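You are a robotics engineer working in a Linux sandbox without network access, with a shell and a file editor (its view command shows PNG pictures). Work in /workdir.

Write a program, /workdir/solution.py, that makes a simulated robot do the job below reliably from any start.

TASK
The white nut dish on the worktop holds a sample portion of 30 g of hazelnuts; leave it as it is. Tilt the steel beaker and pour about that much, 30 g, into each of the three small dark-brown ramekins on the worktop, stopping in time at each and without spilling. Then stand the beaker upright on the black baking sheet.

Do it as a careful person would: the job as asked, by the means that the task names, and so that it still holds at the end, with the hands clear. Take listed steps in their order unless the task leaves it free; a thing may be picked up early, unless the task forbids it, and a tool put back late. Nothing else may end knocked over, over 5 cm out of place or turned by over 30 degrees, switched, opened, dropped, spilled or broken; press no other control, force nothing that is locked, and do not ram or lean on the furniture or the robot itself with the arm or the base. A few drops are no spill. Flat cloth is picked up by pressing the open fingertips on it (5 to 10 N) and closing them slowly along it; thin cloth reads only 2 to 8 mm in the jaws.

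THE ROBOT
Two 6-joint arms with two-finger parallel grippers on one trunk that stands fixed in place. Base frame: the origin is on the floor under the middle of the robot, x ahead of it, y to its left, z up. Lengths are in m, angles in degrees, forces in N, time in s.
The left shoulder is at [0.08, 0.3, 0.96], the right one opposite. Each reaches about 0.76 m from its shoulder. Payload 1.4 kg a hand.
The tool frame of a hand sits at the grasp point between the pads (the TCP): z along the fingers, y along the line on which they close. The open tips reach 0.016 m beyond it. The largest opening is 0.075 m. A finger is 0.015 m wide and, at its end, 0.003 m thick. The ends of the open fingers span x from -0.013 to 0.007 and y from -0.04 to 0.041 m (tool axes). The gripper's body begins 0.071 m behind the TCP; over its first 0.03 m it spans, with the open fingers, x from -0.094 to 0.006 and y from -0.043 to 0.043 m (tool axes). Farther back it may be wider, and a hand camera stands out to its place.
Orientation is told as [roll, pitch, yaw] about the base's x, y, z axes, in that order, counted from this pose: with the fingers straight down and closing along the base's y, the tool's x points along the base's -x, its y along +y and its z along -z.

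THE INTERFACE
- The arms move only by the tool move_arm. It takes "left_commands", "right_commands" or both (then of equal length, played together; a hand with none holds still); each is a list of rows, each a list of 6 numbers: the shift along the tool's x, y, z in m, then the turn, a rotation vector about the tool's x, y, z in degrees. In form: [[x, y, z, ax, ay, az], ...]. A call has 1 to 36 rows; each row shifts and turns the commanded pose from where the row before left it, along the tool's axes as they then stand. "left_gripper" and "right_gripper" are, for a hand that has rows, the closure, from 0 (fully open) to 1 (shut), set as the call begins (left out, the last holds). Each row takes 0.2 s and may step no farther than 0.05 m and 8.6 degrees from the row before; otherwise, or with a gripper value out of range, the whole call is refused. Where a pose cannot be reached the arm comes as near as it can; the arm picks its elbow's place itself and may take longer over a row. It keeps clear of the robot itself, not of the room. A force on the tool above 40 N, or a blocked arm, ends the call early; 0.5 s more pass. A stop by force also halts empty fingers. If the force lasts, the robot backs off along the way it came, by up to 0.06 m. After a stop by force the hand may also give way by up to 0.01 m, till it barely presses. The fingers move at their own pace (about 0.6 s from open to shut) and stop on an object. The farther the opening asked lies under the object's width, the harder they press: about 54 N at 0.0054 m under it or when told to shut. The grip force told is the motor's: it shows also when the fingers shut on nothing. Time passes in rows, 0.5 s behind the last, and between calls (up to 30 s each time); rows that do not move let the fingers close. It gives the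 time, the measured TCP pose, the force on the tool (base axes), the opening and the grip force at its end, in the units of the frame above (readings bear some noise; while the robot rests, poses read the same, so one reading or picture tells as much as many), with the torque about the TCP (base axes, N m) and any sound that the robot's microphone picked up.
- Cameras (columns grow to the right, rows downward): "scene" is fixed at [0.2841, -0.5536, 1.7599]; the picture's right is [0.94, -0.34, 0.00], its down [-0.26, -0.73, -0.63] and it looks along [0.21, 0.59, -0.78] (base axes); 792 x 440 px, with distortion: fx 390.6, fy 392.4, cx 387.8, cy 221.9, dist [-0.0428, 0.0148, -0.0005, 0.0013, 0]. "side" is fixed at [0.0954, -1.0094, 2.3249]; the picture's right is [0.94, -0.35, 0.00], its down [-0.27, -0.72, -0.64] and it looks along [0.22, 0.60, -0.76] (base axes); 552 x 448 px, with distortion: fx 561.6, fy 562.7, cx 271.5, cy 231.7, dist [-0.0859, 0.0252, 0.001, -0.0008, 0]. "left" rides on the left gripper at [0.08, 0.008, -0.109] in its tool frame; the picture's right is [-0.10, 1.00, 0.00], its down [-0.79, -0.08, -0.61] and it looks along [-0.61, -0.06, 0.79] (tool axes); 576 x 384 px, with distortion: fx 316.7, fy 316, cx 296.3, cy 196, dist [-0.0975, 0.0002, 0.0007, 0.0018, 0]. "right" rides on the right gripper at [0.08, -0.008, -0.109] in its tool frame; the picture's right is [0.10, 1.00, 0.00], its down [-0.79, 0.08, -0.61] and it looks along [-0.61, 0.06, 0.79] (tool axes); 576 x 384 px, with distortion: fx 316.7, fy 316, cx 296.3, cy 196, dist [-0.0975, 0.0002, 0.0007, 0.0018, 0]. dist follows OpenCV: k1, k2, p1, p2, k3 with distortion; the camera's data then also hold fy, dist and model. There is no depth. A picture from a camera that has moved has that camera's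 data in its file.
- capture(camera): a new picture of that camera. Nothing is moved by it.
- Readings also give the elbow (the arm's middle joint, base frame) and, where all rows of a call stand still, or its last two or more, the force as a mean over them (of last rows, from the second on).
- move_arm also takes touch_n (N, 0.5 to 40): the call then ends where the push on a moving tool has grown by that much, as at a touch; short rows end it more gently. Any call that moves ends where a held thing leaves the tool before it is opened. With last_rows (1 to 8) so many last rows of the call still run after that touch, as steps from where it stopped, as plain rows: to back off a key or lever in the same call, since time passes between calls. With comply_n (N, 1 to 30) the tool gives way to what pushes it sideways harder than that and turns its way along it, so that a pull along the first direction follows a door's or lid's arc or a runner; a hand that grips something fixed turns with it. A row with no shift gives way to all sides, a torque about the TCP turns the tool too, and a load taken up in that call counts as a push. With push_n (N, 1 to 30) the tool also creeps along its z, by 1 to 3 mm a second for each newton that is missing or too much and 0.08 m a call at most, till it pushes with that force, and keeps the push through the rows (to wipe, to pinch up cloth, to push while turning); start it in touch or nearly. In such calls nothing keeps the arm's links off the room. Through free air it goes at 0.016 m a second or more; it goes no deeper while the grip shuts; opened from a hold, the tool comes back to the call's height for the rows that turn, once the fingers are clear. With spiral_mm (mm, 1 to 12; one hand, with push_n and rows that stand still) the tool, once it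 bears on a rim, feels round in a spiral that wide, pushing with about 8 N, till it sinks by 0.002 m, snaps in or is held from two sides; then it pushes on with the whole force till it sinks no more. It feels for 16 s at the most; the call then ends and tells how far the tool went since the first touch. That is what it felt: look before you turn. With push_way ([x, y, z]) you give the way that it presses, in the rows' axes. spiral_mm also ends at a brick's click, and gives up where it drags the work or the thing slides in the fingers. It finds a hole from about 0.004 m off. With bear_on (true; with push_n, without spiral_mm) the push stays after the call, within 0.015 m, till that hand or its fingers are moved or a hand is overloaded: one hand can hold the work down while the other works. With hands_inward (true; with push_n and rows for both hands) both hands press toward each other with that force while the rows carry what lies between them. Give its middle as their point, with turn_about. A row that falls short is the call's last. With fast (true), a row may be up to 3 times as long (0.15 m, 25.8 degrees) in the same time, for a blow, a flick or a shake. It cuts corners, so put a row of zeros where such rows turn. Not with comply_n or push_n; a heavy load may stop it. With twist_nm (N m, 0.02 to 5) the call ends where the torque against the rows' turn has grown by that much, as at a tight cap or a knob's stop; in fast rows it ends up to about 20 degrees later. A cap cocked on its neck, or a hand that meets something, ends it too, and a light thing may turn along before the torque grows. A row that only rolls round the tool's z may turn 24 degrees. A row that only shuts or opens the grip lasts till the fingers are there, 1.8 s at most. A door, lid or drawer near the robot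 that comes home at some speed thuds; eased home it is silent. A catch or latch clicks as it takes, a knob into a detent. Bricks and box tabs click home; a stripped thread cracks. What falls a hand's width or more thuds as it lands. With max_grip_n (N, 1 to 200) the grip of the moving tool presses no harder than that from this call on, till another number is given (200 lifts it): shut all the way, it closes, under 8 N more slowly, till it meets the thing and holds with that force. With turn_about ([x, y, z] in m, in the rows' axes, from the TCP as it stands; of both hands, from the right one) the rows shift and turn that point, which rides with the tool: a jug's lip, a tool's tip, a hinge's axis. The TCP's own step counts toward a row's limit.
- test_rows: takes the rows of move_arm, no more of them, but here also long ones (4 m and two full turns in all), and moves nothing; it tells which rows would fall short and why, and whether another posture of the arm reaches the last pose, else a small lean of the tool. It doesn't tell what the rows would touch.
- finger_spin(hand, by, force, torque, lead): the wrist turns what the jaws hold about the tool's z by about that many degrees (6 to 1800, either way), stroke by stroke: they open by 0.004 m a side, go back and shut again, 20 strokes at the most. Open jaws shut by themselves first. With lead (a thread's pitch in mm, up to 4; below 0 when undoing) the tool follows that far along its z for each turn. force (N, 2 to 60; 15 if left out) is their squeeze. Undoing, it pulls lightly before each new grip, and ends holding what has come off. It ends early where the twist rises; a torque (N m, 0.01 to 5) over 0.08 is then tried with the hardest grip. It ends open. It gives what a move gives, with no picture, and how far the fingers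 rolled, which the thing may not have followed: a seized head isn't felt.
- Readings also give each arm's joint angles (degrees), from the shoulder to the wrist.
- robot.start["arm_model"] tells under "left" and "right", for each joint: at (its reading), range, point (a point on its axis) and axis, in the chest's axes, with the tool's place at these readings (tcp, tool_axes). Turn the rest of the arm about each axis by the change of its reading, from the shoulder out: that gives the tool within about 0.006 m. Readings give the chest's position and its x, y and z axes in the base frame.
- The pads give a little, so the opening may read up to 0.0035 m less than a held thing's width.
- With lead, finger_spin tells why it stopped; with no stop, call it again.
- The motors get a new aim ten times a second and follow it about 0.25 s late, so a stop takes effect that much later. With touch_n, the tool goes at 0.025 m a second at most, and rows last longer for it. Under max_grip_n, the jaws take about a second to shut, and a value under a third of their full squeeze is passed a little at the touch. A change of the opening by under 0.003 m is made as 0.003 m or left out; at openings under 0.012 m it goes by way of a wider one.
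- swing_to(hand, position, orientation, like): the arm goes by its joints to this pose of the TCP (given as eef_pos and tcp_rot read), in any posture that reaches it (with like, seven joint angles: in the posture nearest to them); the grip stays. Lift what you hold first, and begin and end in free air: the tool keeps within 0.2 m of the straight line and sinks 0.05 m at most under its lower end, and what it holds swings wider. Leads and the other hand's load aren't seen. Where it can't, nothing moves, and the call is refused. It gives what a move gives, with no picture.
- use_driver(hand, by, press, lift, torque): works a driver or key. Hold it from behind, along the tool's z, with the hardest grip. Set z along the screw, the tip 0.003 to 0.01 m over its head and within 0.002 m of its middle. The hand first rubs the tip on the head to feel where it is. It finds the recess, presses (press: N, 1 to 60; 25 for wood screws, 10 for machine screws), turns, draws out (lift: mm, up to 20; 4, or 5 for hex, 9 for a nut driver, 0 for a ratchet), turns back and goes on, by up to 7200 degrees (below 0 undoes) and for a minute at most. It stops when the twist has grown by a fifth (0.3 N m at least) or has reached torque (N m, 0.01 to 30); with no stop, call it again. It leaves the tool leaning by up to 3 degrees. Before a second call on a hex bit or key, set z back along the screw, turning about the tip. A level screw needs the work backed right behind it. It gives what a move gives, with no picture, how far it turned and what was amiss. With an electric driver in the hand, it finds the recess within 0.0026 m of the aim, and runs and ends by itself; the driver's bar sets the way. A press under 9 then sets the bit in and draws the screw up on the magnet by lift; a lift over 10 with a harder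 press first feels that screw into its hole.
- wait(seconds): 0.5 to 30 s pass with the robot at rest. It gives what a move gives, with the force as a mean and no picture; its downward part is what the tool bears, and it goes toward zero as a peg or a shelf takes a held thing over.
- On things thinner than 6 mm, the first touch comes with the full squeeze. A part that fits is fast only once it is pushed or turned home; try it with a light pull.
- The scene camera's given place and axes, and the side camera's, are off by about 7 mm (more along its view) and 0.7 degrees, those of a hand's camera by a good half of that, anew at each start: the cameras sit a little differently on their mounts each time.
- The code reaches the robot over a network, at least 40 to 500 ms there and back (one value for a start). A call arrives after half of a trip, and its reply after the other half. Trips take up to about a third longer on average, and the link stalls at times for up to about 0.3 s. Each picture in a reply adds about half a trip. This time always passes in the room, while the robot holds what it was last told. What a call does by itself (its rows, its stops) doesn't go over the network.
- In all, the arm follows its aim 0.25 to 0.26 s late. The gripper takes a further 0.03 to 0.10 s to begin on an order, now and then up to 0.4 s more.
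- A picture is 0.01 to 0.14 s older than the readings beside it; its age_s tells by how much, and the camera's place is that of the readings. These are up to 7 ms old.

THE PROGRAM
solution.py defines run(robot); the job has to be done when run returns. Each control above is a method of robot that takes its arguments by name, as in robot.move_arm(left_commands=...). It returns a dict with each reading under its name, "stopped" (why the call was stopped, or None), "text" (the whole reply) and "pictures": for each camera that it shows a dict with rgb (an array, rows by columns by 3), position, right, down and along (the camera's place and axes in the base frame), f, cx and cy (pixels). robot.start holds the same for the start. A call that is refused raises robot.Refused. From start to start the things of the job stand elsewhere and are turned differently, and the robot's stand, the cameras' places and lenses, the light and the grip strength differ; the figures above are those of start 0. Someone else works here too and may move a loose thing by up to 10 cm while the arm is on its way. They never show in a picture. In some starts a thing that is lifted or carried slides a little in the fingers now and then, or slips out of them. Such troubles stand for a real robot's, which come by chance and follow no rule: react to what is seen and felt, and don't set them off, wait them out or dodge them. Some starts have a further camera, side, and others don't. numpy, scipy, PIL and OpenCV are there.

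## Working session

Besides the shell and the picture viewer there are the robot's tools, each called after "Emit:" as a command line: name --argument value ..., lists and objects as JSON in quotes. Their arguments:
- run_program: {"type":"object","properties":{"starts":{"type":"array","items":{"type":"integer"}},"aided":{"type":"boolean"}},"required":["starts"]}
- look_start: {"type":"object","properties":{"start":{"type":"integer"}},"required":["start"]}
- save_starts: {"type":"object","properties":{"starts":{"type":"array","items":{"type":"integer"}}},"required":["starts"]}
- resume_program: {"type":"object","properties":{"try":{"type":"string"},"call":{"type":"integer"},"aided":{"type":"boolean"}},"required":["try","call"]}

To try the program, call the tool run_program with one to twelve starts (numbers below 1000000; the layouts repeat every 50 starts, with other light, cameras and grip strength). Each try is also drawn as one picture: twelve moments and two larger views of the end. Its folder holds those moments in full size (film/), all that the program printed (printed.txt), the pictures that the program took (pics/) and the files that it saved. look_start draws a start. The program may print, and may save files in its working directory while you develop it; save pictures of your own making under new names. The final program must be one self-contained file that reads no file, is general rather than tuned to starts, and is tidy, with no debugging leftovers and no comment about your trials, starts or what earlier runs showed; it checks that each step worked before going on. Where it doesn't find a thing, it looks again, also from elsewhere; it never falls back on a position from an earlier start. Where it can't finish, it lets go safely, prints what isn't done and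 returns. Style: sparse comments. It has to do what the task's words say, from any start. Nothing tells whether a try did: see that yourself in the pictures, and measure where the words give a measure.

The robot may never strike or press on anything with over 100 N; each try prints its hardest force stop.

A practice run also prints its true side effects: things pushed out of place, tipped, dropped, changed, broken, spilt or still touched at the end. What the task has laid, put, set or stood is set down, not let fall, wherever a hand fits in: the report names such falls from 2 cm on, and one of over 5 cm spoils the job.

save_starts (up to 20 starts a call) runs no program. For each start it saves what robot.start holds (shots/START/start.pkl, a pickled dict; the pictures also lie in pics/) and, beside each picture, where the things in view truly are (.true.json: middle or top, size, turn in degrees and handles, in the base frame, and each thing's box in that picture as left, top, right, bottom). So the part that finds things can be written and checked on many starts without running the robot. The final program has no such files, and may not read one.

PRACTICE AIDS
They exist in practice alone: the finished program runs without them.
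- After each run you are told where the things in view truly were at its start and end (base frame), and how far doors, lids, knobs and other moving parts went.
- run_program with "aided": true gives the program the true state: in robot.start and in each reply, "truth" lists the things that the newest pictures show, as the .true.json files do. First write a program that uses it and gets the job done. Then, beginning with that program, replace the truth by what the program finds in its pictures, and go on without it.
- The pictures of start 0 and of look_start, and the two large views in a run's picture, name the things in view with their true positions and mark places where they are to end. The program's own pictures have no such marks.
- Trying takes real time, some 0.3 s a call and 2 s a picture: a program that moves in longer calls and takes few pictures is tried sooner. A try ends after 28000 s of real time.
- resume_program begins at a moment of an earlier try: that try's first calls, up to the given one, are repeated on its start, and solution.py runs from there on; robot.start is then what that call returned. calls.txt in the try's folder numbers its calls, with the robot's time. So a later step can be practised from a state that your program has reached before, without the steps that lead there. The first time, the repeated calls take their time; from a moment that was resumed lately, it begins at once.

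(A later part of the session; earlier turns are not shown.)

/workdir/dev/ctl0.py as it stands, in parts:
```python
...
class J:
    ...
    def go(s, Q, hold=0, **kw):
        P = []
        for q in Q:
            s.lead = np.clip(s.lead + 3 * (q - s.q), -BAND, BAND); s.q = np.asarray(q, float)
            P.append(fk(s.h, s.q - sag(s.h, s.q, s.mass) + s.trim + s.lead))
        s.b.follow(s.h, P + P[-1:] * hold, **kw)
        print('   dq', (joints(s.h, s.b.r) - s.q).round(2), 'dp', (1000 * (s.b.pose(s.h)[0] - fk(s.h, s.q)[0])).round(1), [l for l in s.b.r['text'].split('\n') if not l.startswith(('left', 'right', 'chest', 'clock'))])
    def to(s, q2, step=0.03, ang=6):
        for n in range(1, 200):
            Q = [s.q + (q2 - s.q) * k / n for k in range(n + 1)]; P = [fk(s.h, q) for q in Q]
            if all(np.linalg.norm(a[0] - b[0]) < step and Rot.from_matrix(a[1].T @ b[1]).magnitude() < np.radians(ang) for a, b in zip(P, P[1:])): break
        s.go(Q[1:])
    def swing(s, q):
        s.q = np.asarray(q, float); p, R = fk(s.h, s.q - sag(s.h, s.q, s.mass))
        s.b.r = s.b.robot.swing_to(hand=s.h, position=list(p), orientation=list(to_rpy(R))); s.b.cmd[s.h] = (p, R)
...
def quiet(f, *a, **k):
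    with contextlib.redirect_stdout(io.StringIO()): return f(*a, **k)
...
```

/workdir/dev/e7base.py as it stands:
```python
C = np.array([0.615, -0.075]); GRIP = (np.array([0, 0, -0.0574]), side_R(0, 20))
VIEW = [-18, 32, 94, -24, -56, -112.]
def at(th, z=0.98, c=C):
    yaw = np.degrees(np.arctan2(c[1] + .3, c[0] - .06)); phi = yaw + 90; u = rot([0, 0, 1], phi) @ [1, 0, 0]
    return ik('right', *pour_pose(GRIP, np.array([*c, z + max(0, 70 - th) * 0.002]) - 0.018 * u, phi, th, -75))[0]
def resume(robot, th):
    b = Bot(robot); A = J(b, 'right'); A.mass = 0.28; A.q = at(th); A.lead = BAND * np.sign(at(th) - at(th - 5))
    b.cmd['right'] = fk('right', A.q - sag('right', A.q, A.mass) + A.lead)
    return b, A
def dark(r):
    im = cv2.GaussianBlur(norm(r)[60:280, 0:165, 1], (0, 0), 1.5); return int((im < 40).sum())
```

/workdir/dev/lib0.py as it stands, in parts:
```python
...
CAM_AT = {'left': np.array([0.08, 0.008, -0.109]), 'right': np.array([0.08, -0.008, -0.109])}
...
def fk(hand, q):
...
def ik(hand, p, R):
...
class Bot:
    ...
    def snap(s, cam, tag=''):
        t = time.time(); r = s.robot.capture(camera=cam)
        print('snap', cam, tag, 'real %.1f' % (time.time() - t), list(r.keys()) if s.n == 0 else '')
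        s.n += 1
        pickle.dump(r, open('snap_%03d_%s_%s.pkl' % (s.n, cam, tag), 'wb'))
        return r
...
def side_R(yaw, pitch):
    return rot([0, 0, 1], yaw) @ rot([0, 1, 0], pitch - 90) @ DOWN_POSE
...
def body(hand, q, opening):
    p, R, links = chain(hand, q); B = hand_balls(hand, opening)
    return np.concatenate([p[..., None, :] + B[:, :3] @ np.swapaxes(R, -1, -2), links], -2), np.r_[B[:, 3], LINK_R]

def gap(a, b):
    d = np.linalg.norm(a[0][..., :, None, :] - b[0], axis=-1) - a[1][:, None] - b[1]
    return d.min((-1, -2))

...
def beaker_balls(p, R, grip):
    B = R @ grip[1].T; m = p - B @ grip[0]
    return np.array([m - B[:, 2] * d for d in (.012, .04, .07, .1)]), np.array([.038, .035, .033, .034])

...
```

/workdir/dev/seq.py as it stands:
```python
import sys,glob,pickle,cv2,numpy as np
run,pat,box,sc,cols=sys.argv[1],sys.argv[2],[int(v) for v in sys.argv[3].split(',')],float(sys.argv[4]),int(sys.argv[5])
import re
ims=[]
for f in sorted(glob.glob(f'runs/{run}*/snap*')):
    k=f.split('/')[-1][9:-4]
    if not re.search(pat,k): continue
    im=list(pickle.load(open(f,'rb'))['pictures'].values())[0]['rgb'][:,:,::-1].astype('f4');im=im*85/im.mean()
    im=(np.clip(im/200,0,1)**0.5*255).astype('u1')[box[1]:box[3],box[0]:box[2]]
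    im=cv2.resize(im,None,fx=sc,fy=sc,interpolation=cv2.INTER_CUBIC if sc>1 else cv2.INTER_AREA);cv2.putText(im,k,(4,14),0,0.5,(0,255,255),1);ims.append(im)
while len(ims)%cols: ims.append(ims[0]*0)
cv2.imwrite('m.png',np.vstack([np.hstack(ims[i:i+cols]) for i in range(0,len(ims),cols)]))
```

View /workdir/m.png

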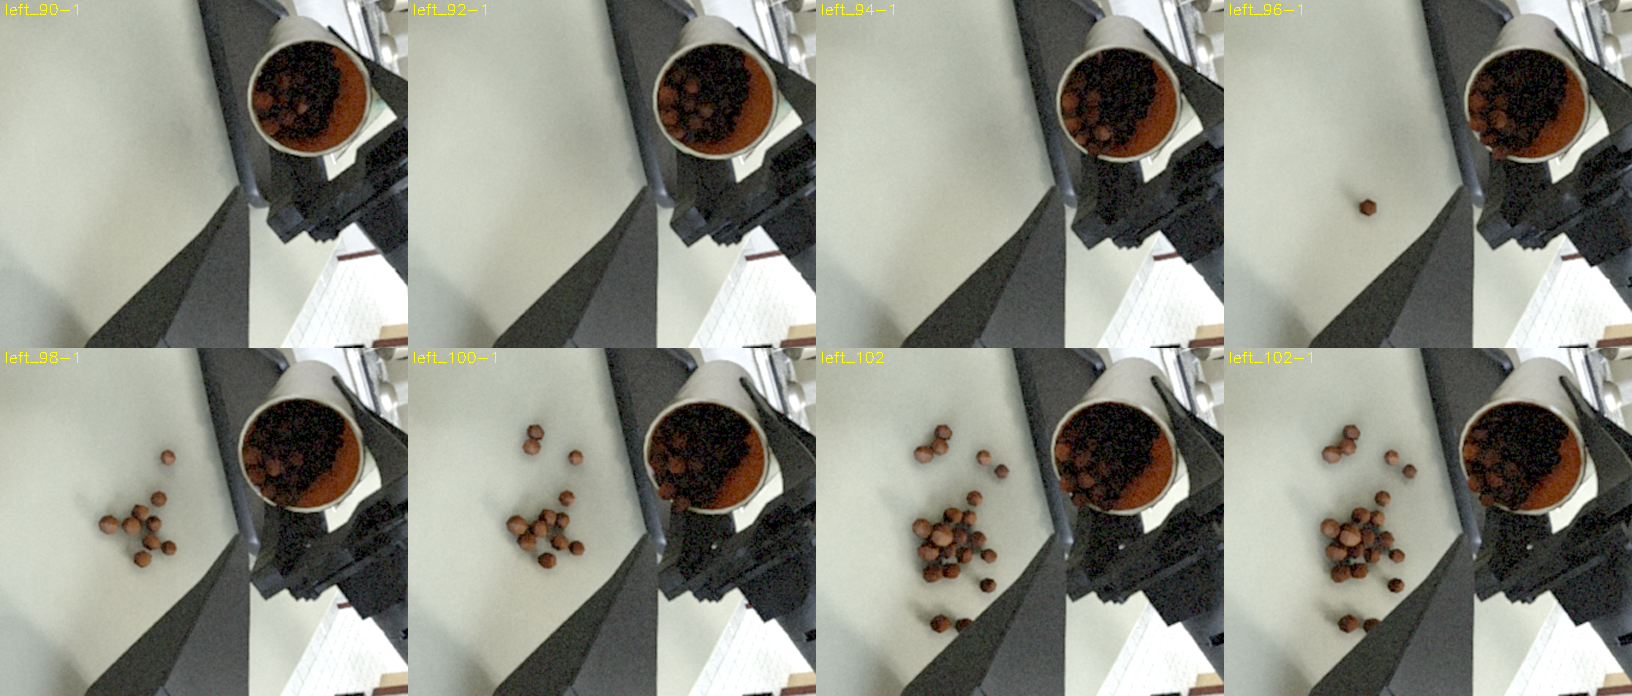

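```bash
cd /workdir; cat > dev/e8.py <<'E'
def run(robot):
    b, A = resume(robot, 70); c = np.array([0.523, 0.042])
    L = J(b, 'left'); L.swing([0, 5, 95, -10, -50, -110.]); L.to(np.array([0, 0, 90, 0, -30, 0.])); L.to(np.array([0, 0, 100, 20, -50, 100.]))
    A.to(at(70, 1.02)); A.to(at(70, 1.02, c)); A.to(at(70, 0.985, c))
    L.to(np.array([-7, 31, 79, 24, -43, 92.]))
    for pk in [90, 94, 96, 97, 98, 99, 100, 101, 102, 103, 104]:
        quiet(A.go, [at(t, 0.985, c) for t in (pk - 15, pk - 7.5, pk, pk - 7.5, pk - 15, pk - 22.5, pk - 30)])
        r = quiet(b.snap, 'left', str(pk)); r2 = quiet(b.snap, 'left', '%d-1' % pk)
        quiet(A.go, [at(t, 0.985, c) for t in (pk - 22.5, pk - 15)])
    A.go([at(t, 0.985, c) for t in range(85, 0, -5)]); A.to(ik('right', np.array([0.58, -0.15, 1.03]), side_R(15, 20))[0])
    for i in range(3): b.snap('left', 'away')
    b.snap('scene', 'away'); b.snap('side', 'away')
    L.to(np.array([-19., 29., 73., 39., -9., 108.])); 
    for i in range(3): b.snap('left', 'top')
    L.to(np.array([-19., 33., 73., 39., -9., 108.])); 
    for i in range(3): b.snap('left', 'near')
    L.to(np.array([-19., 10., 73., 49., -9., 108.])); L.to(np.array([-35., 35., 45., 45., -9., 108.])); b.snap('left', 'bk')
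E
cat dev/lib0.py dev/ctl0.py dev/e7base.py dev/e8.py > solution.py; python3 - <<'E'
from solution import *
q=ik('right', np.array([0.58, -0.15, 1.03]), side_R(15, 20))[0];O=[body('right',q,.065),beaker_balls(*fk('right',q),GRIP)];O=(np.vstack([o[0] for o in O]),np.hstack([o[1] for o in O]))
for ql in ([-19., 29., 73., 39., -9., 108.],[-19., 33., 73., 39., -9., 108.],[-19., 10., 73., 49., -9., 108.],[-35., 35., 45., 45., -9., 108.]):
    p,R=fk('left',ql);print(p,p+R@CAM_AT['left'],gap(body('left',np.array(ql),.075),O))
E
```

```text
[0.5643 0.0551 1.0271] [0.4857 0.0182 1.1311] 0.12225085193209644
[0.5674 0.054  0.9895] [0.4959 0.0146 1.0976] 0.11418326419434717
[0.4948 0.0791 1.1645] [0.4016 0.0471 1.2574] 0.19047108532089851
[ 0.5128 -0.0992  1.1561] [ 0.4056 -0.0981  1.2389] 0.018835760339516602
```

```bash
cd /workdir; sed -i '$d' dev/e8.py; sed -i 's/\[-19., 33., 73./[-19., 32., 73./' dev/e8.py; cat dev/lib0.py dev/ctl0.py dev/e7base.py dev/e8.py > solution.py; tail -3 solution.py
```

```text
    for i in range(3): b.snap('left', 'top')
    L.to(np.array([-19., 32., 73., 39., -9., 108.])); 
    for i in range(3): b.snap('left', 'near')
```

Emit:
resume_program --try "008_start0" --call 36 --aided true

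```text
start 0: the program ran to its end; ended at 154 s after 66 calls; force stops 0; side effects: steel beaker is still touched; picture: runs/010_start0/film.png
truly, at the start (base frame, m): steel beaker middle [0.697, -0.036, 0.983], turned 83.0 degrees; ramekin middle [0.523, 0.042, 0.941], turned 62.0 degrees; ramekin middle [0.478, 0.288, 0.941], turned -143.0 degrees; ramekin middle [0.646, 0.105, 0.941], turned 174.0 degrees; small baking sheet middle [0.643, -0.268, 0.929], turned 164.0 degrees; bowl cupboard drawer middle [0.649, 0.3, 0.792], slid to 0.0 (shut 0.0, open 0.41); food box cupboard drawer middle [0.65, -0.215, 0.793], slid to 0.0 (shut 0.0, open 0.41)
truly, at the end (base frame, m): steel beaker middle [0.579, -0.148, 1.046], turned 79.0 degrees; ramekin middle [0.523, 0.042, 0.941], turned 62.0 degrees; ramekin middle [0.478, 0.288, 0.941], turned -143.0 degrees; ramekin middle [0.646, 0.105, 0.941], turned 174.0 degrees; small baking sheet middle [0.643, -0.268, 0.929], turned 164.0 degrees; nut dish middle [0.81, 0.13, 0.943], turned 0.0 degrees; food box cupboard drawer middle [0.65, -0.215, 0.793], slid to 0.0 (shut 0.0, open 0.41); bowl cupboard drawer middle [0.649, 0.3, 0.792], slid to 0.0 (shut 0.0, open 0.41); spotted mug middle [0.91, -0.336, 0.974], turned -130.0 degrees; tomato middle [0.973, 0.003, 0.944], turned 0.0 degrees
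truly, parts that move: bowl cupboard drawer slides from 0 (shut) to 410 (open) mm: 0 at the start, 0 to 0 on the way, 0 at the end; food box cupboard drawer slides from 0 (shut) to 410 (open) mm: 0 at the start, 0 to 0 on the way, 0 at the end
move left 19 real 11.0 clock 68.5 stop None err mm [ 3.7105 -0.1572 -8.3673] deg [ 0.182   0.6848 -0.1993] F [0.0, -0.4, -2.9] open 0.0749 []
   dq [0.1 0.  0.1 0.1 0.1 0.1] dp [ 0.2  0.7 -1. ] []
move left 21 real 11.6 clock 73.6 stop None err mm [1.9605 0.531  0.958 ] deg [ 0.5302 -0.6617  0.2918] F [0.6, -0.1, -1.1] open 0.0749 []
   dq [-0.  -0.5 -0.1  0.6  0.  -0.2] dp [-2.4  0.   2.2] []
move right 2 real 4.4 clock 75.0 stop None err mm [ -2.5765  -0.2163 -30.2102] deg [-1.216   7.0443  0.1686] F [-0.5, -0.8, -5.3] open 0.0616 []
   dq [ 0.18 -0.   -3.59  4.9  -0.13 -0.32] dp [ 0.5  1.7 10.3] []
move right 5 real 5.6 clock 77.0 stop None err mm [ -1.8446   0.0092 -18.2224] deg [-3.115   5.8971  0.3433] F [5.2, 2.6, -2.1] open 0.0616 []
   dq [ 0.23 -0.44 -3.98  5.23 -0.06  0.17] dp [ 0.3  2.5 17.5] []
move right 2 real 4.0 clock 78.3 stop None err mm [-6.001  -1.9136 -2.879 ] deg [-1.971   4.4353  0.3448] F [-1.3, -1.5, -1.2] open 0.0616 []
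   dq [ 0.33 -1.48 -2.64  4.44 -0.16  0.17] dp [-1.5  2.3 18.9] []
move left 7 real 7.0 clock 80.7 stop None err mm [-2.0139  3.432   3.8855] deg [-0.5079 -0.3465  0.131 ] F [-7.2, -0.2, -1.0] open 0.0749 []
   dq [ 0.2 -0.2  0.6 -0.2 -0.2 -0.1] dp [-1.4  1.2 -1.3] []
move right 17 real 21.1 clock 140.9 stop None err mm [-6.7406 -1.6911 -4.5096] deg [-2.5191  3.8906 -0.2686] F [-6.3, -2.0, -3.7] open 0.0616 []
   dq [ 0.12 -0.15 -5.11  5.17 -0.1   0.12] dp [-0.8  0.1 24.2] []
move right 7 real 11.5 clock 143.2 stop None err mm [ -6.1773  -0.0456 -14.0511] deg [-1.8922  5.8017  0.5936] F [5.3, 2.6, -0.4] open 0.0616 []
   dq [-0.28 -0.78 -3.63  4.6  -0.01  0.  ] dp [ 0.8 -2.  19.8] []
snap left away real 2.4 
snap left away real 3.3 
snap left away real 2.9 
snap scene away real 3.4 
snap side away real 3.3 
move left 6 real 8.7 clock 148.6 stop None err mm [  0.5436   0.1758 -10.0996] deg [ 0.4859  0.7903 -0.2263] F [2.1, 0.1, -1.2] open 0.0749 []
   dq [-0.2  0.1  0.   0.2  0.4  0. ] dp [-1.  -1.1 -1.9] []
snap left top real 2.8 
snap left top real 3.3 
snap left top real 3.1 
move left 1 real 4.7 clock 151.8 stop None err mm [-1.1181  0.6632  7.4335] deg [-0.1699 -0.9811 -0.3191] F [-5.1, 1.5, -0.9] open 0.0749 []
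   dq [-0.3 -0.3 -0.1  0.2  0.3 -0.1] dp [-1.3 -1.1  2.4] []
snap left near real 2.5 
snap left near real 3.3 
snap left near real 2.9
```

```bash
cd /workdir; python3 dev/seq.py 010 'left_[0-9]+-1|left_away' 350,0,576,200 1.8 4; cp m.png m1.png; python3 dev/seq.py 010 'top|near' 300,0,576,280 2 3; cp m.png m2.png
```

```text
(no output)
```

View /workdir/m1.png

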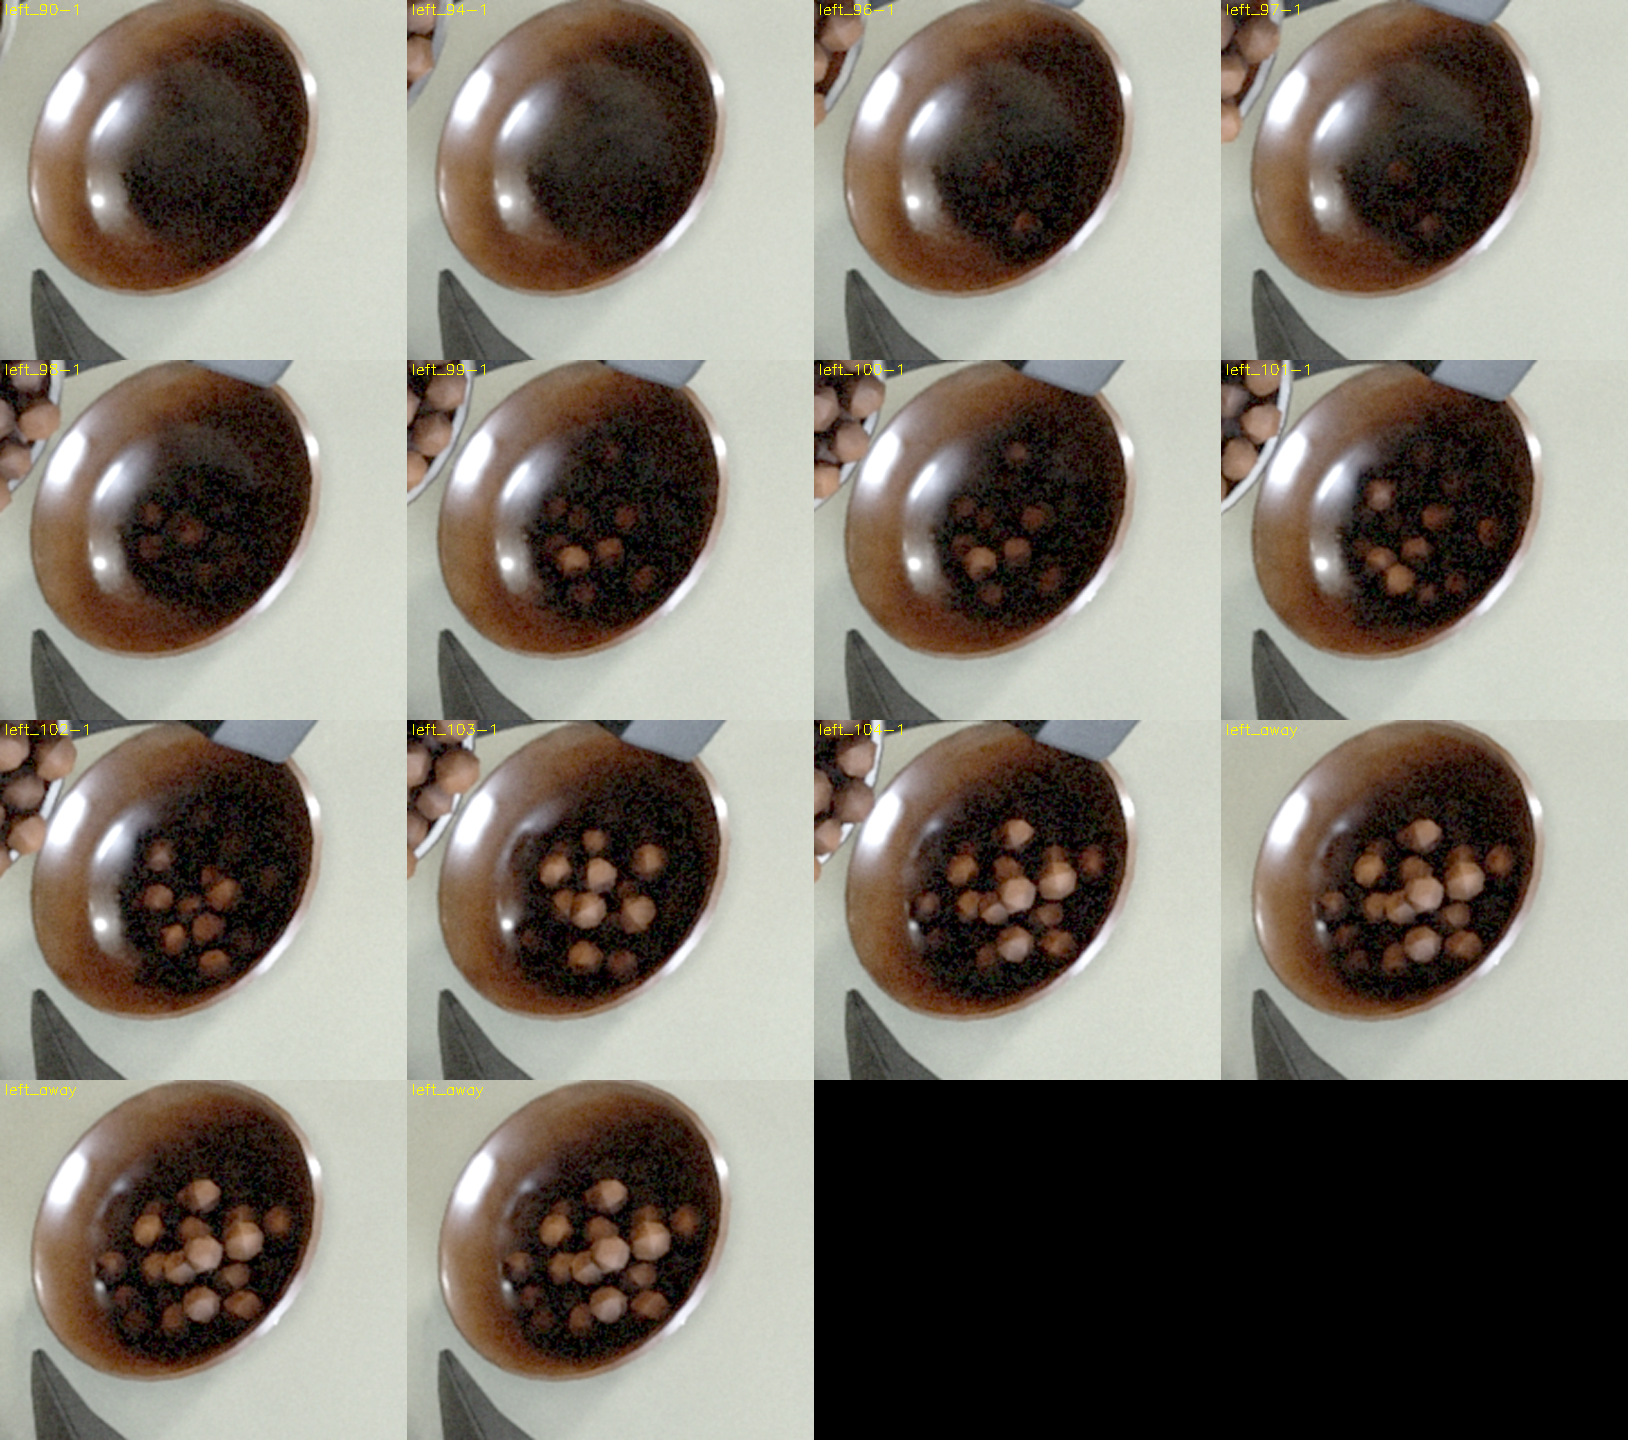

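View /workdir/m2.png

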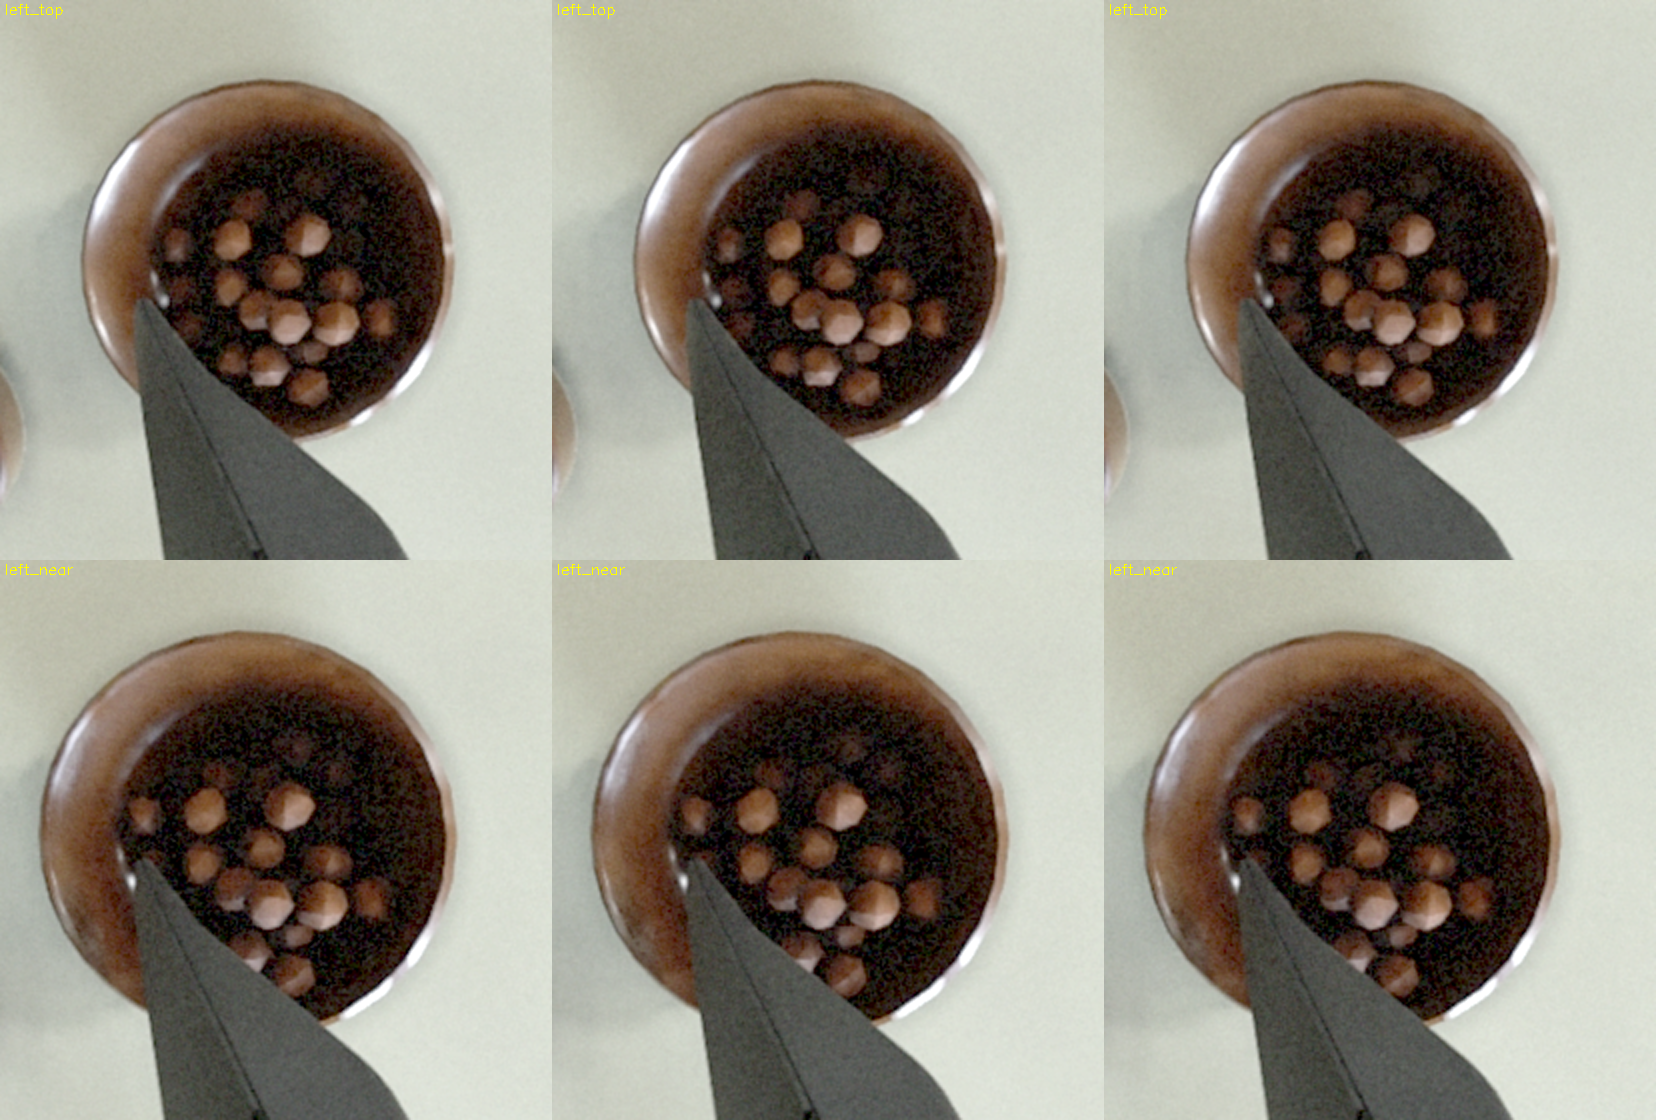

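```bash
cd /workdir; ls; ls dev; ls runs; wc -l dev/*.py
```

```text
dev
m.png
m1.png
m2.png
pics
runs
shots
solution.py
start0
arm0.py
cam.py
ctl0.py
e1.py
e2.py
e3.py
e4.py
e5.py
e6.py
e7.py
e7base.py
e8.py
geo.py
kin.py
lib0.py
mont.py
ov.py
ov0.png
ov1.png
ov2.png
ov3.png
ov4.png
ov5.png
ov6.png
seq.py
z.png
z.py
003_start0
004_start0
005_start0
006_start0
007_start0
008_start0
009_start0
010_start0
   46 dev/arm0.py
   15 dev/cam.py
   33 dev/ctl0.py
   17 dev/e1.py
   38 dev/e2.py
   22 dev/e3.py
   20 dev/e4.py
   22 dev/e5.py
   20 dev/e6.py
   10 dev/e7.py
   11 dev/e7base.py
   16 dev/e8.py
   66 dev/geo.py
   68 dev/kin.py
  180 dev/lib0.py
   10 dev/mont.py
   22 dev/ov.py
   12 dev/seq.py
   11 dev/z.py
  639 total
```

```bash
cd /workdir/dev; cat kin.py arm0.py geo.py ctl0.py
```

```text
import time, pickle
import numpy as np, cv2
from scipy.spatial.transform import Rotation as Rot

UP = np.array([0., 0., 1.])
DOWN_POSE = np.diag([-1., 1., -1.])
SIDE = {'left': 1., 'right': -1.}
LIMITS = np.array([[-140, 140], [-85, 115], [3, 172], [-86, 86], [-86, 86], [-116, 116]], float)
UPPER, FORE, FORE_BEND = 0.264, np.hypot(0.245, 0.06), np.arctan2(0.06, 0.245)
CAM_AT = {'left': np.array([0.08, 0.008, -0.109]), 'right': np.array([0.08, -0.008, -0.109])}

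def unit(v):
    return np.asarray(v, float) / np.linalg.norm(v)

def rot(axis, deg):
    return Rot.from_rotvec(unit(axis) * np.radians(deg)).as_matrix()

def rpy(angles):
    return Rot.from_euler('xyz', angles, degrees=True).as_matrix() @ DOWN_POSE

def to_rpy(R):
    return Rot.from_matrix(R @ DOWN_POSE).as_euler('xyz', degrees=True)

def fk(hand, q):
    q = np.asarray(q, float)
    A = rot([0, 0, 1], q[0])
    sh = np.array([0.06, 0.3 * SIDE[hand], 0.96]) + A @ [0.02, 0, 0]
    A = A @ rot([0, 1, 0], q[1]); el = sh + A @ [0, 0, UPPER]
    A = A @ rot([0, 1, 0], q[2] - 90); j4 = el + A @ [0.245, 0, 0.06]
    A = A @ rot([0, 1, 0], q[3] - 90); w = j4 + A @ [0, 0, -0.074]
    R = A @ rot([1, 0, 0], q[4]) @ rot([0, 0, 1], q[5]) @ DOWN_POSE
    return w + R @ [0.044, 0, 0.1663], R

def ik(hand, p, R):
    p, R = np.asarray(p, float), np.asarray(R, float)
    w = p - R @ np.array([0.044, 0, 0.1663]) - [0.06, 0.3 * SIDE[hand], 0.96]
    q1 = np.arctan2(w[..., 1], w[..., 0])
    c, s = np.cos(q1), np.sin(q1)
    def local(v):
        return c * v[..., 0] + s * v[..., 1], c * v[..., 1] - s * v[..., 0], v[..., 2]
    zx, zy, zz = local(R[..., 2])
    q5 = np.arcsin(np.clip(zy, -1, 1))
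    pitch = np.arctan2(-zx, -zz)
    xx, xy, xz = local(R[..., 0]); yx, yy, yz = local(R[..., 1])
    cp, sp = np.cos(pitch), np.sin(pitch)
    q6 = np.arctan2(-(cp * yx - sp * yz), -(cp * xx - sp * xz))
    r = np.hypot(w[..., 0], w[..., 1]) - 0.02 + 0.074 * sp
    z = w[..., 2] + 0.074 * cp
    d = np.hypot(r, z)
    bend = np.arccos(np.clip((d * d - UPPER ** 2 - FORE ** 2) / (2 * UPPER * FORE), -1, 1))
    q2 = np.arctan2(r, z) - np.arctan2(FORE * np.sin(bend), UPPER + FORE * np.cos(bend))
    q3 = bend + FORE_BEND
    q4 = (pitch - q2 - q3 + 2 * np.pi) % (2 * np.pi) - np.pi
    q4 = (q4 + 2 * np.pi) % (2 * np.pi) - np.pi
    q4 = (pitch + np.pi - q2 - q3 + np.pi) % (2 * np.pi) - np.pi
    return np.degrees(np.stack([q1, q2, q3, q4, q5, q6], -1)), UPPER + FORE - d

def joints(hand, reading):
    a = np.array(reading[hand + '_joint angles']); s = SIDE[hand]
    return np.array([-s * a[0], a[1], a[3], a[4], s * (a[5] - 90), s * a[6]])

def look_pose(hand, eye, target, down_hint):
    s = SIDE[hand]
    C = np.array([[-0.10 * s, 1, 0], [-0.79, -0.08 * s, -0.61], [-0.61, -0.06 * s, 0.79]]).T
    U, _, V = np.linalg.svd(C); C = U @ V
    a = unit(np.subtract(target, eye)); r = unit(np.cross(down_hint, a)); d = np.cross(a, r)
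    R = np.array([r, d, a]).T @ C.T
    return np.asarray(eye) - R @ CAM_AT[hand], R
np.set_printoptions(precision=4, suppress=True, linewidth=160)
class Bot:
    def __init__(s, robot):
        s.robot = robot; s.r = robot.start
        s.cmd = {h: (np.array(s.r[h + '_eef_pos']), rpy(s.r[h + '_tcp_rot'])) for h in SIDE}
        s.n = 0; s.log = []
    def pose(s, h):
        return np.array(s.r[h + '_eef_pos']), rpy(s.r[h + '_tcp_rot'])
    def follow(s, h, poses, **kw):
        rows = []; p, R = s.cmd[h]
        for p2, R2 in poses:
            rows.append(list(R.T @ (p2 - p)) + list(Rot.from_matrix(R.T @ R2).as_rotvec(degrees=True)))
            p, R = p2, R2
        for i in range(0, len(rows), 36):
            t = time.time()
            s.r = s.robot.move_arm(**{h + '_commands': [[float(v) for v in r] for r in rows[i:i + 36]]}, **kw)
            m = s.pose(h)
            print('move', h, len(rows), 'real %.1f' % (time.time() - t), 'clock', s.r['clock'], 'stop', s.r['stopped'], 'err mm', 1000 * (m[0] - p), 'deg', Rot.from_matrix(m[1] @ R.T).as_rotvec(degrees=True), 'F', s.r[h + '_contact_force'], 'open', s.r[h + '_opening'], list(s.r.get('pictures', {})))
            if s.r['stopped']:
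                print(s.r['text']); s.cmd[h] = s.pose(h); return False
        s.cmd[h] = (p, R); return True
    def line(s, h, p2, R2=None, step=0.03, ang=7., **kw):
        p, R = s.cmd[h]; R2 = R if R2 is None else R2
        rv = Rot.from_matrix(R.T @ R2).as_rotvec()
        n = int(max(1, np.ceil(np.linalg.norm(p2 - p) / step), np.ceil(np.degrees(np.linalg.norm(rv)) / ang)))
        return s.follow(h, [(p + (p2 - p) * k / n, R @ Rot.from_rotvec(rv * k / n).as_matrix()) for k in range(1, n + 1)], **kw)
    def joint(s, h, q2, **kw):
        q = ik(h, *s.cmd[h])[0]; q2 = np.asarray(q2, float)
        for n in range(1, 200):
            P = [fk(h, q + (q2 - q) * k / n) for k in range(n + 1)]
            if all(np.linalg.norm(a[0] - b[0]) < 0.04 and Rot.from_matrix(a[1].T @ b[1]).magnitude() < np.radians(8) for a, b in zip(P, P[1:])): break
        return s.follow(h, P[1:], **kw)
    def snap(s, cam, tag=''):
        t = time.time(); r = s.robot.capture(camera=cam)
        print('snap', cam, tag, 'real %.1f' % (time.time() - t), list(r.keys()) if s.n == 0 else '')
        s.n += 1
        pickle.dump(r, open('snap_%03d_%s_%s.pkl' % (s.n, cam, tag), 'wb'))
        return r
def things(r, name):
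    return [t for t in r['truth'] if t['name'] == name]
def side_R(yaw, pitch):
    return rot([0, 0, 1], yaw) @ rot([0, 1, 0], pitch - 90) @ DOWN_POSE
def pour_pose(grip, lip, phi, theta, sigma):
    A = rot([0, 0, 1], phi) @ rot([0, 1, 0], theta)
    B = A @ rot([0, 0, 1], sigma); mouth = np.asarray(lip) - A @ [0.036, 0, 0]
    return mouth + B @ grip[0], B @ grip[1]
def turn(k, deg):
    a = np.radians(deg); c, s = np.cos(a), np.sin(a)
    M = np.zeros(np.shape(a) + (3, 3)); i, j = (k + 1) % 3, (k + 2) % 3
    M[..., k, k] = 1; M[..., i, i] = M[..., j, j] = c; M[..., j, i] = s; M[..., i, j] = -s
    return M

def chain(hand, q):
    q = np.asarray(q, float)
    A = turn(2, q[..., 0])
    sh = np.array([0.06, 0.3 * SIDE[hand], 0.96]) + A @ [0.02, 0, 0]
    A = A @ turn(1, q[..., 1]); el = sh + A @ [0, 0, UPPER]
    A = A @ turn(1, q[..., 2] - 90); j4 = el + A @ [0.245, 0, 0.06]; e2 = el + A @ [0.03, 0, 0.06]
    A = A @ turn(1, q[..., 3] - 90); w = j4 + A @ [0, 0, -0.074]; blk = w + A @ [0.05, 0, 0]
    R = A @ turn(0, q[..., 4]) @ turn(2, q[..., 5]) @ DOWN_POSE
    links = np.stack([(sh + el) / 2, el, e2] + [e2 + (j4 - e2) * t for t in (.25, .5, .75, 1)] + [(j4 + blk) / 2, blk], -2)
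    return w + R @ [0.044, 0, 0.1663], R, links
LINK_R = np.array([.05, .05, .05, .04, .04, .038, .04, .036, .04])

def hand_balls(hand, opening):
    g = opening / 2; B = []
    for s in (-1, 1):
        B += [(-.003, s * (g + .002), .008, .009), (-.004, s * (g + .003), -.01, .011), (0, s * (g + .004), -.032, .013), (-.022, s * (g + .004), -.035, .012),
              (.006, s * (g + .004), -.058, .015), (-.02, s * (g + .004), -.058, .014), (-.042, s * (g + .004), -.06, .013)]
        B += [(x, s * .031, -.085, .016) for x in (-.08, -.055, -.03, -.005)]
    B += [(x, 0, -.087, .016) for x in (-.08, -.055, -.03, -.005)]
    B += [(-.044, 0, z, .034) for z in (-.115, -.14, -.166)]
    B += [(*CAM_AT[hand] + [.004, 0, -.008], .018), (.05, 0, -.125, .01), (.02, 0, -.13, .01)]
    return np.array(B)

def body(hand, q, opening):
    p, R, links = chain(hand, q); B = hand_balls(hand, opening)
    return np.concatenate([p[..., None, :] + B[:, :3] @ np.swapaxes(R, -1, -2), links], -2), np.r_[B[:, 3], LINK_R]

def gap(a, b):
    d = np.linalg.norm(a[0][..., :, None, :] - b[0], axis=-1) - a[1][:, None] - b[1]
    return d.min((-1, -2))

def seg_gap(p, q, b):
    d = (q - p)[..., None, :]; t = np.clip(((b[0] - p[..., None, :]) * d).sum(-1) / (d * d).sum(-1), 0, 1)
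    return (np.linalg.norm(p[..., None, :] + t[..., None] * d - b[0], axis=-1) - b[1]).min(-1)

def cam_axes(hand):
    s = SIDE[hand]
    return np.array([[-0.10 * s, 1, 0], [-0.79, -0.08 * s, -0.61], [-0.61, -0.06 * s, 0.79]])

def beaker_balls(p, R, grip):
    B = R @ grip[1].T; m = p - B @ grip[0]
    return np.array([m - B[:, 2] * d for d in (.012, .04, .07, .1)]), np.array([.038, .035, .033, .034])

def view_search(hand, c, other, away, opening=0.0, n=600000, seed=0, low=0.985):
    rng = np.random.default_rng(seed)
    yaw = np.degrees(np.arctan2(c[1] - .3 * SIDE[hand], c[0] - .06))
    q = rng.uniform([yaw - 30, -20, 20, -10, -84, -114], [yaw + 30, 70, 140, 84, 84, 114], (n, 6))
    p, R, _ = chain(hand, q); e = p + R @ CAM_AT[hand]; d = c - e; L = np.linalg.norm(d, axis=1)
    x = np.einsum('ni,nij->nj', d, R) @ cam_axes(hand).T; u, v = x[:, 0] / x[:, 2], x[:, 1] / x[:, 2]
    rad = .046 / x[:, 2]
    ok = (x[:, 2] > .05) & (L < .33) & (-d[:, 2] / L > .7) & (abs(u) + rad < .88) & (v - rad > -.56) & (v + rad < .35) & ((v + rad < -.12) | (abs(u) - rad > .1 + (v + rad + .12) * .9))
    q, e, d, L, u, v = [a[ok] for a in (q, e, d, L, u, v)]
    b = body(hand, q, opening)
    g = gap(b, other); lo = (b[0][..., 2] - b[1]).min(-1)
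    ring = c + .03 * np.array([[np.cos(a), np.sin(a), 0.3] for a in np.arange(8) * np.pi / 4])
    seen = np.mean([np.clip(seg_gap(e, np.broadcast_to(t, e.shape), other) / .004 + .5, 0, 1) for t in ring], 0)
    el = np.degrees(np.arcsin(-d[:, 2] / L))
    score = -L * 8 + seen * 2 + np.minimum(el, 70) / 50 - 100 * np.maximum(0, .03 - g) - 100 * np.maximum(0, low - lo)
    for i in np.argsort(-score)[:4]: print('view', q[i].round(), 'L %.3f el %.0f seen %.2f gap %.3f low %.3f uv %.2f %.2f' % (L[i], el[i], seen[i], g[i], lo[i], u[i], v[i]), e[i])
    return q[np.argmax(score)]
STIFF = np.array([80, 80, 80, 10, 10, 10.])
BAND = np.array([.3, .7, .45, .5, .4, .3])
def sag(h, q, mass, at=(0.005, 0, 0.002)):
    Q = np.vstack([q, q + 0.01 * np.eye(6)]); p, R, _ = chain(h, Q); z = (p + R @ np.array(at))[:, 2]
    return np.degrees(-9.81 * mass * (z[1:] - z[0]) / np.radians(0.01) / STIFF)
class J:
    def __init__(s, b, h):
        s.b, s.h = b, h; s.mass = 0; s.trim = np.zeros(6); s.q = joints(h, b.r); s.lead = np.zeros(6)
    def go(s, Q, hold=0, **kw):
        P = []
        for q in Q:
            s.lead = np.clip(s.lead + 3 * (q - s.q), -BAND, BAND); s.q = np.asarray(q, float)
            P.append(fk(s.h, s.q - sag(s.h, s.q, s.mass) + s.trim + s.lead))
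        s.b.follow(s.h, P + P[-1:] * hold, **kw)
        print('   dq', (joints(s.h, s.b.r) - s.q).round(2), 'dp', (1000 * (s.b.pose(s.h)[0] - fk(s.h, s.q)[0])).round(1), [l for l in s.b.r['text'].split('\n') if not l.startswith(('left', 'right', 'chest', 'clock'))])
    def to(s, q2, step=0.03, ang=6):
        for n in range(1, 200):
            Q = [s.q + (q2 - s.q) * k / n for k in range(n + 1)]; P = [fk(s.h, q) for q in Q]
            if all(np.linalg.norm(a[0] - b[0]) < step and Rot.from_matrix(a[1].T @ b[1]).magnitude() < np.radians(ang) for a, b in zip(P, P[1:])): break
        s.go(Q[1:])
    def swing(s, q):
        s.q = np.asarray(q, float); p, R = fk(s.h, s.q - sag(s.h, s.q, s.mass))
        s.b.r = s.b.robot.swing_to(hand=s.h, position=list(p), orientation=list(to_rpy(R))); s.b.cmd[s.h] = (p, R)
import io, contextlib
def quiet(f, *a, **k):
    with contextlib.redirect_stdout(io.StringIO()): return f(*a, **k)
def change(a, b):
    d = cv2.GaussianBlur(a['rgb'].astype('f4') - b['rgb'].astype('f4'), (0, 0), 2)
    return int((np.abs(d[..., 0]) > 6).sum())
def tilt_of(b, h, grip):
    return np.degrees(np.arccos((b.pose(h)[1] @ grip[1].T)[2, 2]))
def norm(r, cam='left'):
    im = r['pictures'][cam]['rgb'].astype('f4'); return im * 85 / im.mean((0, 1))
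```

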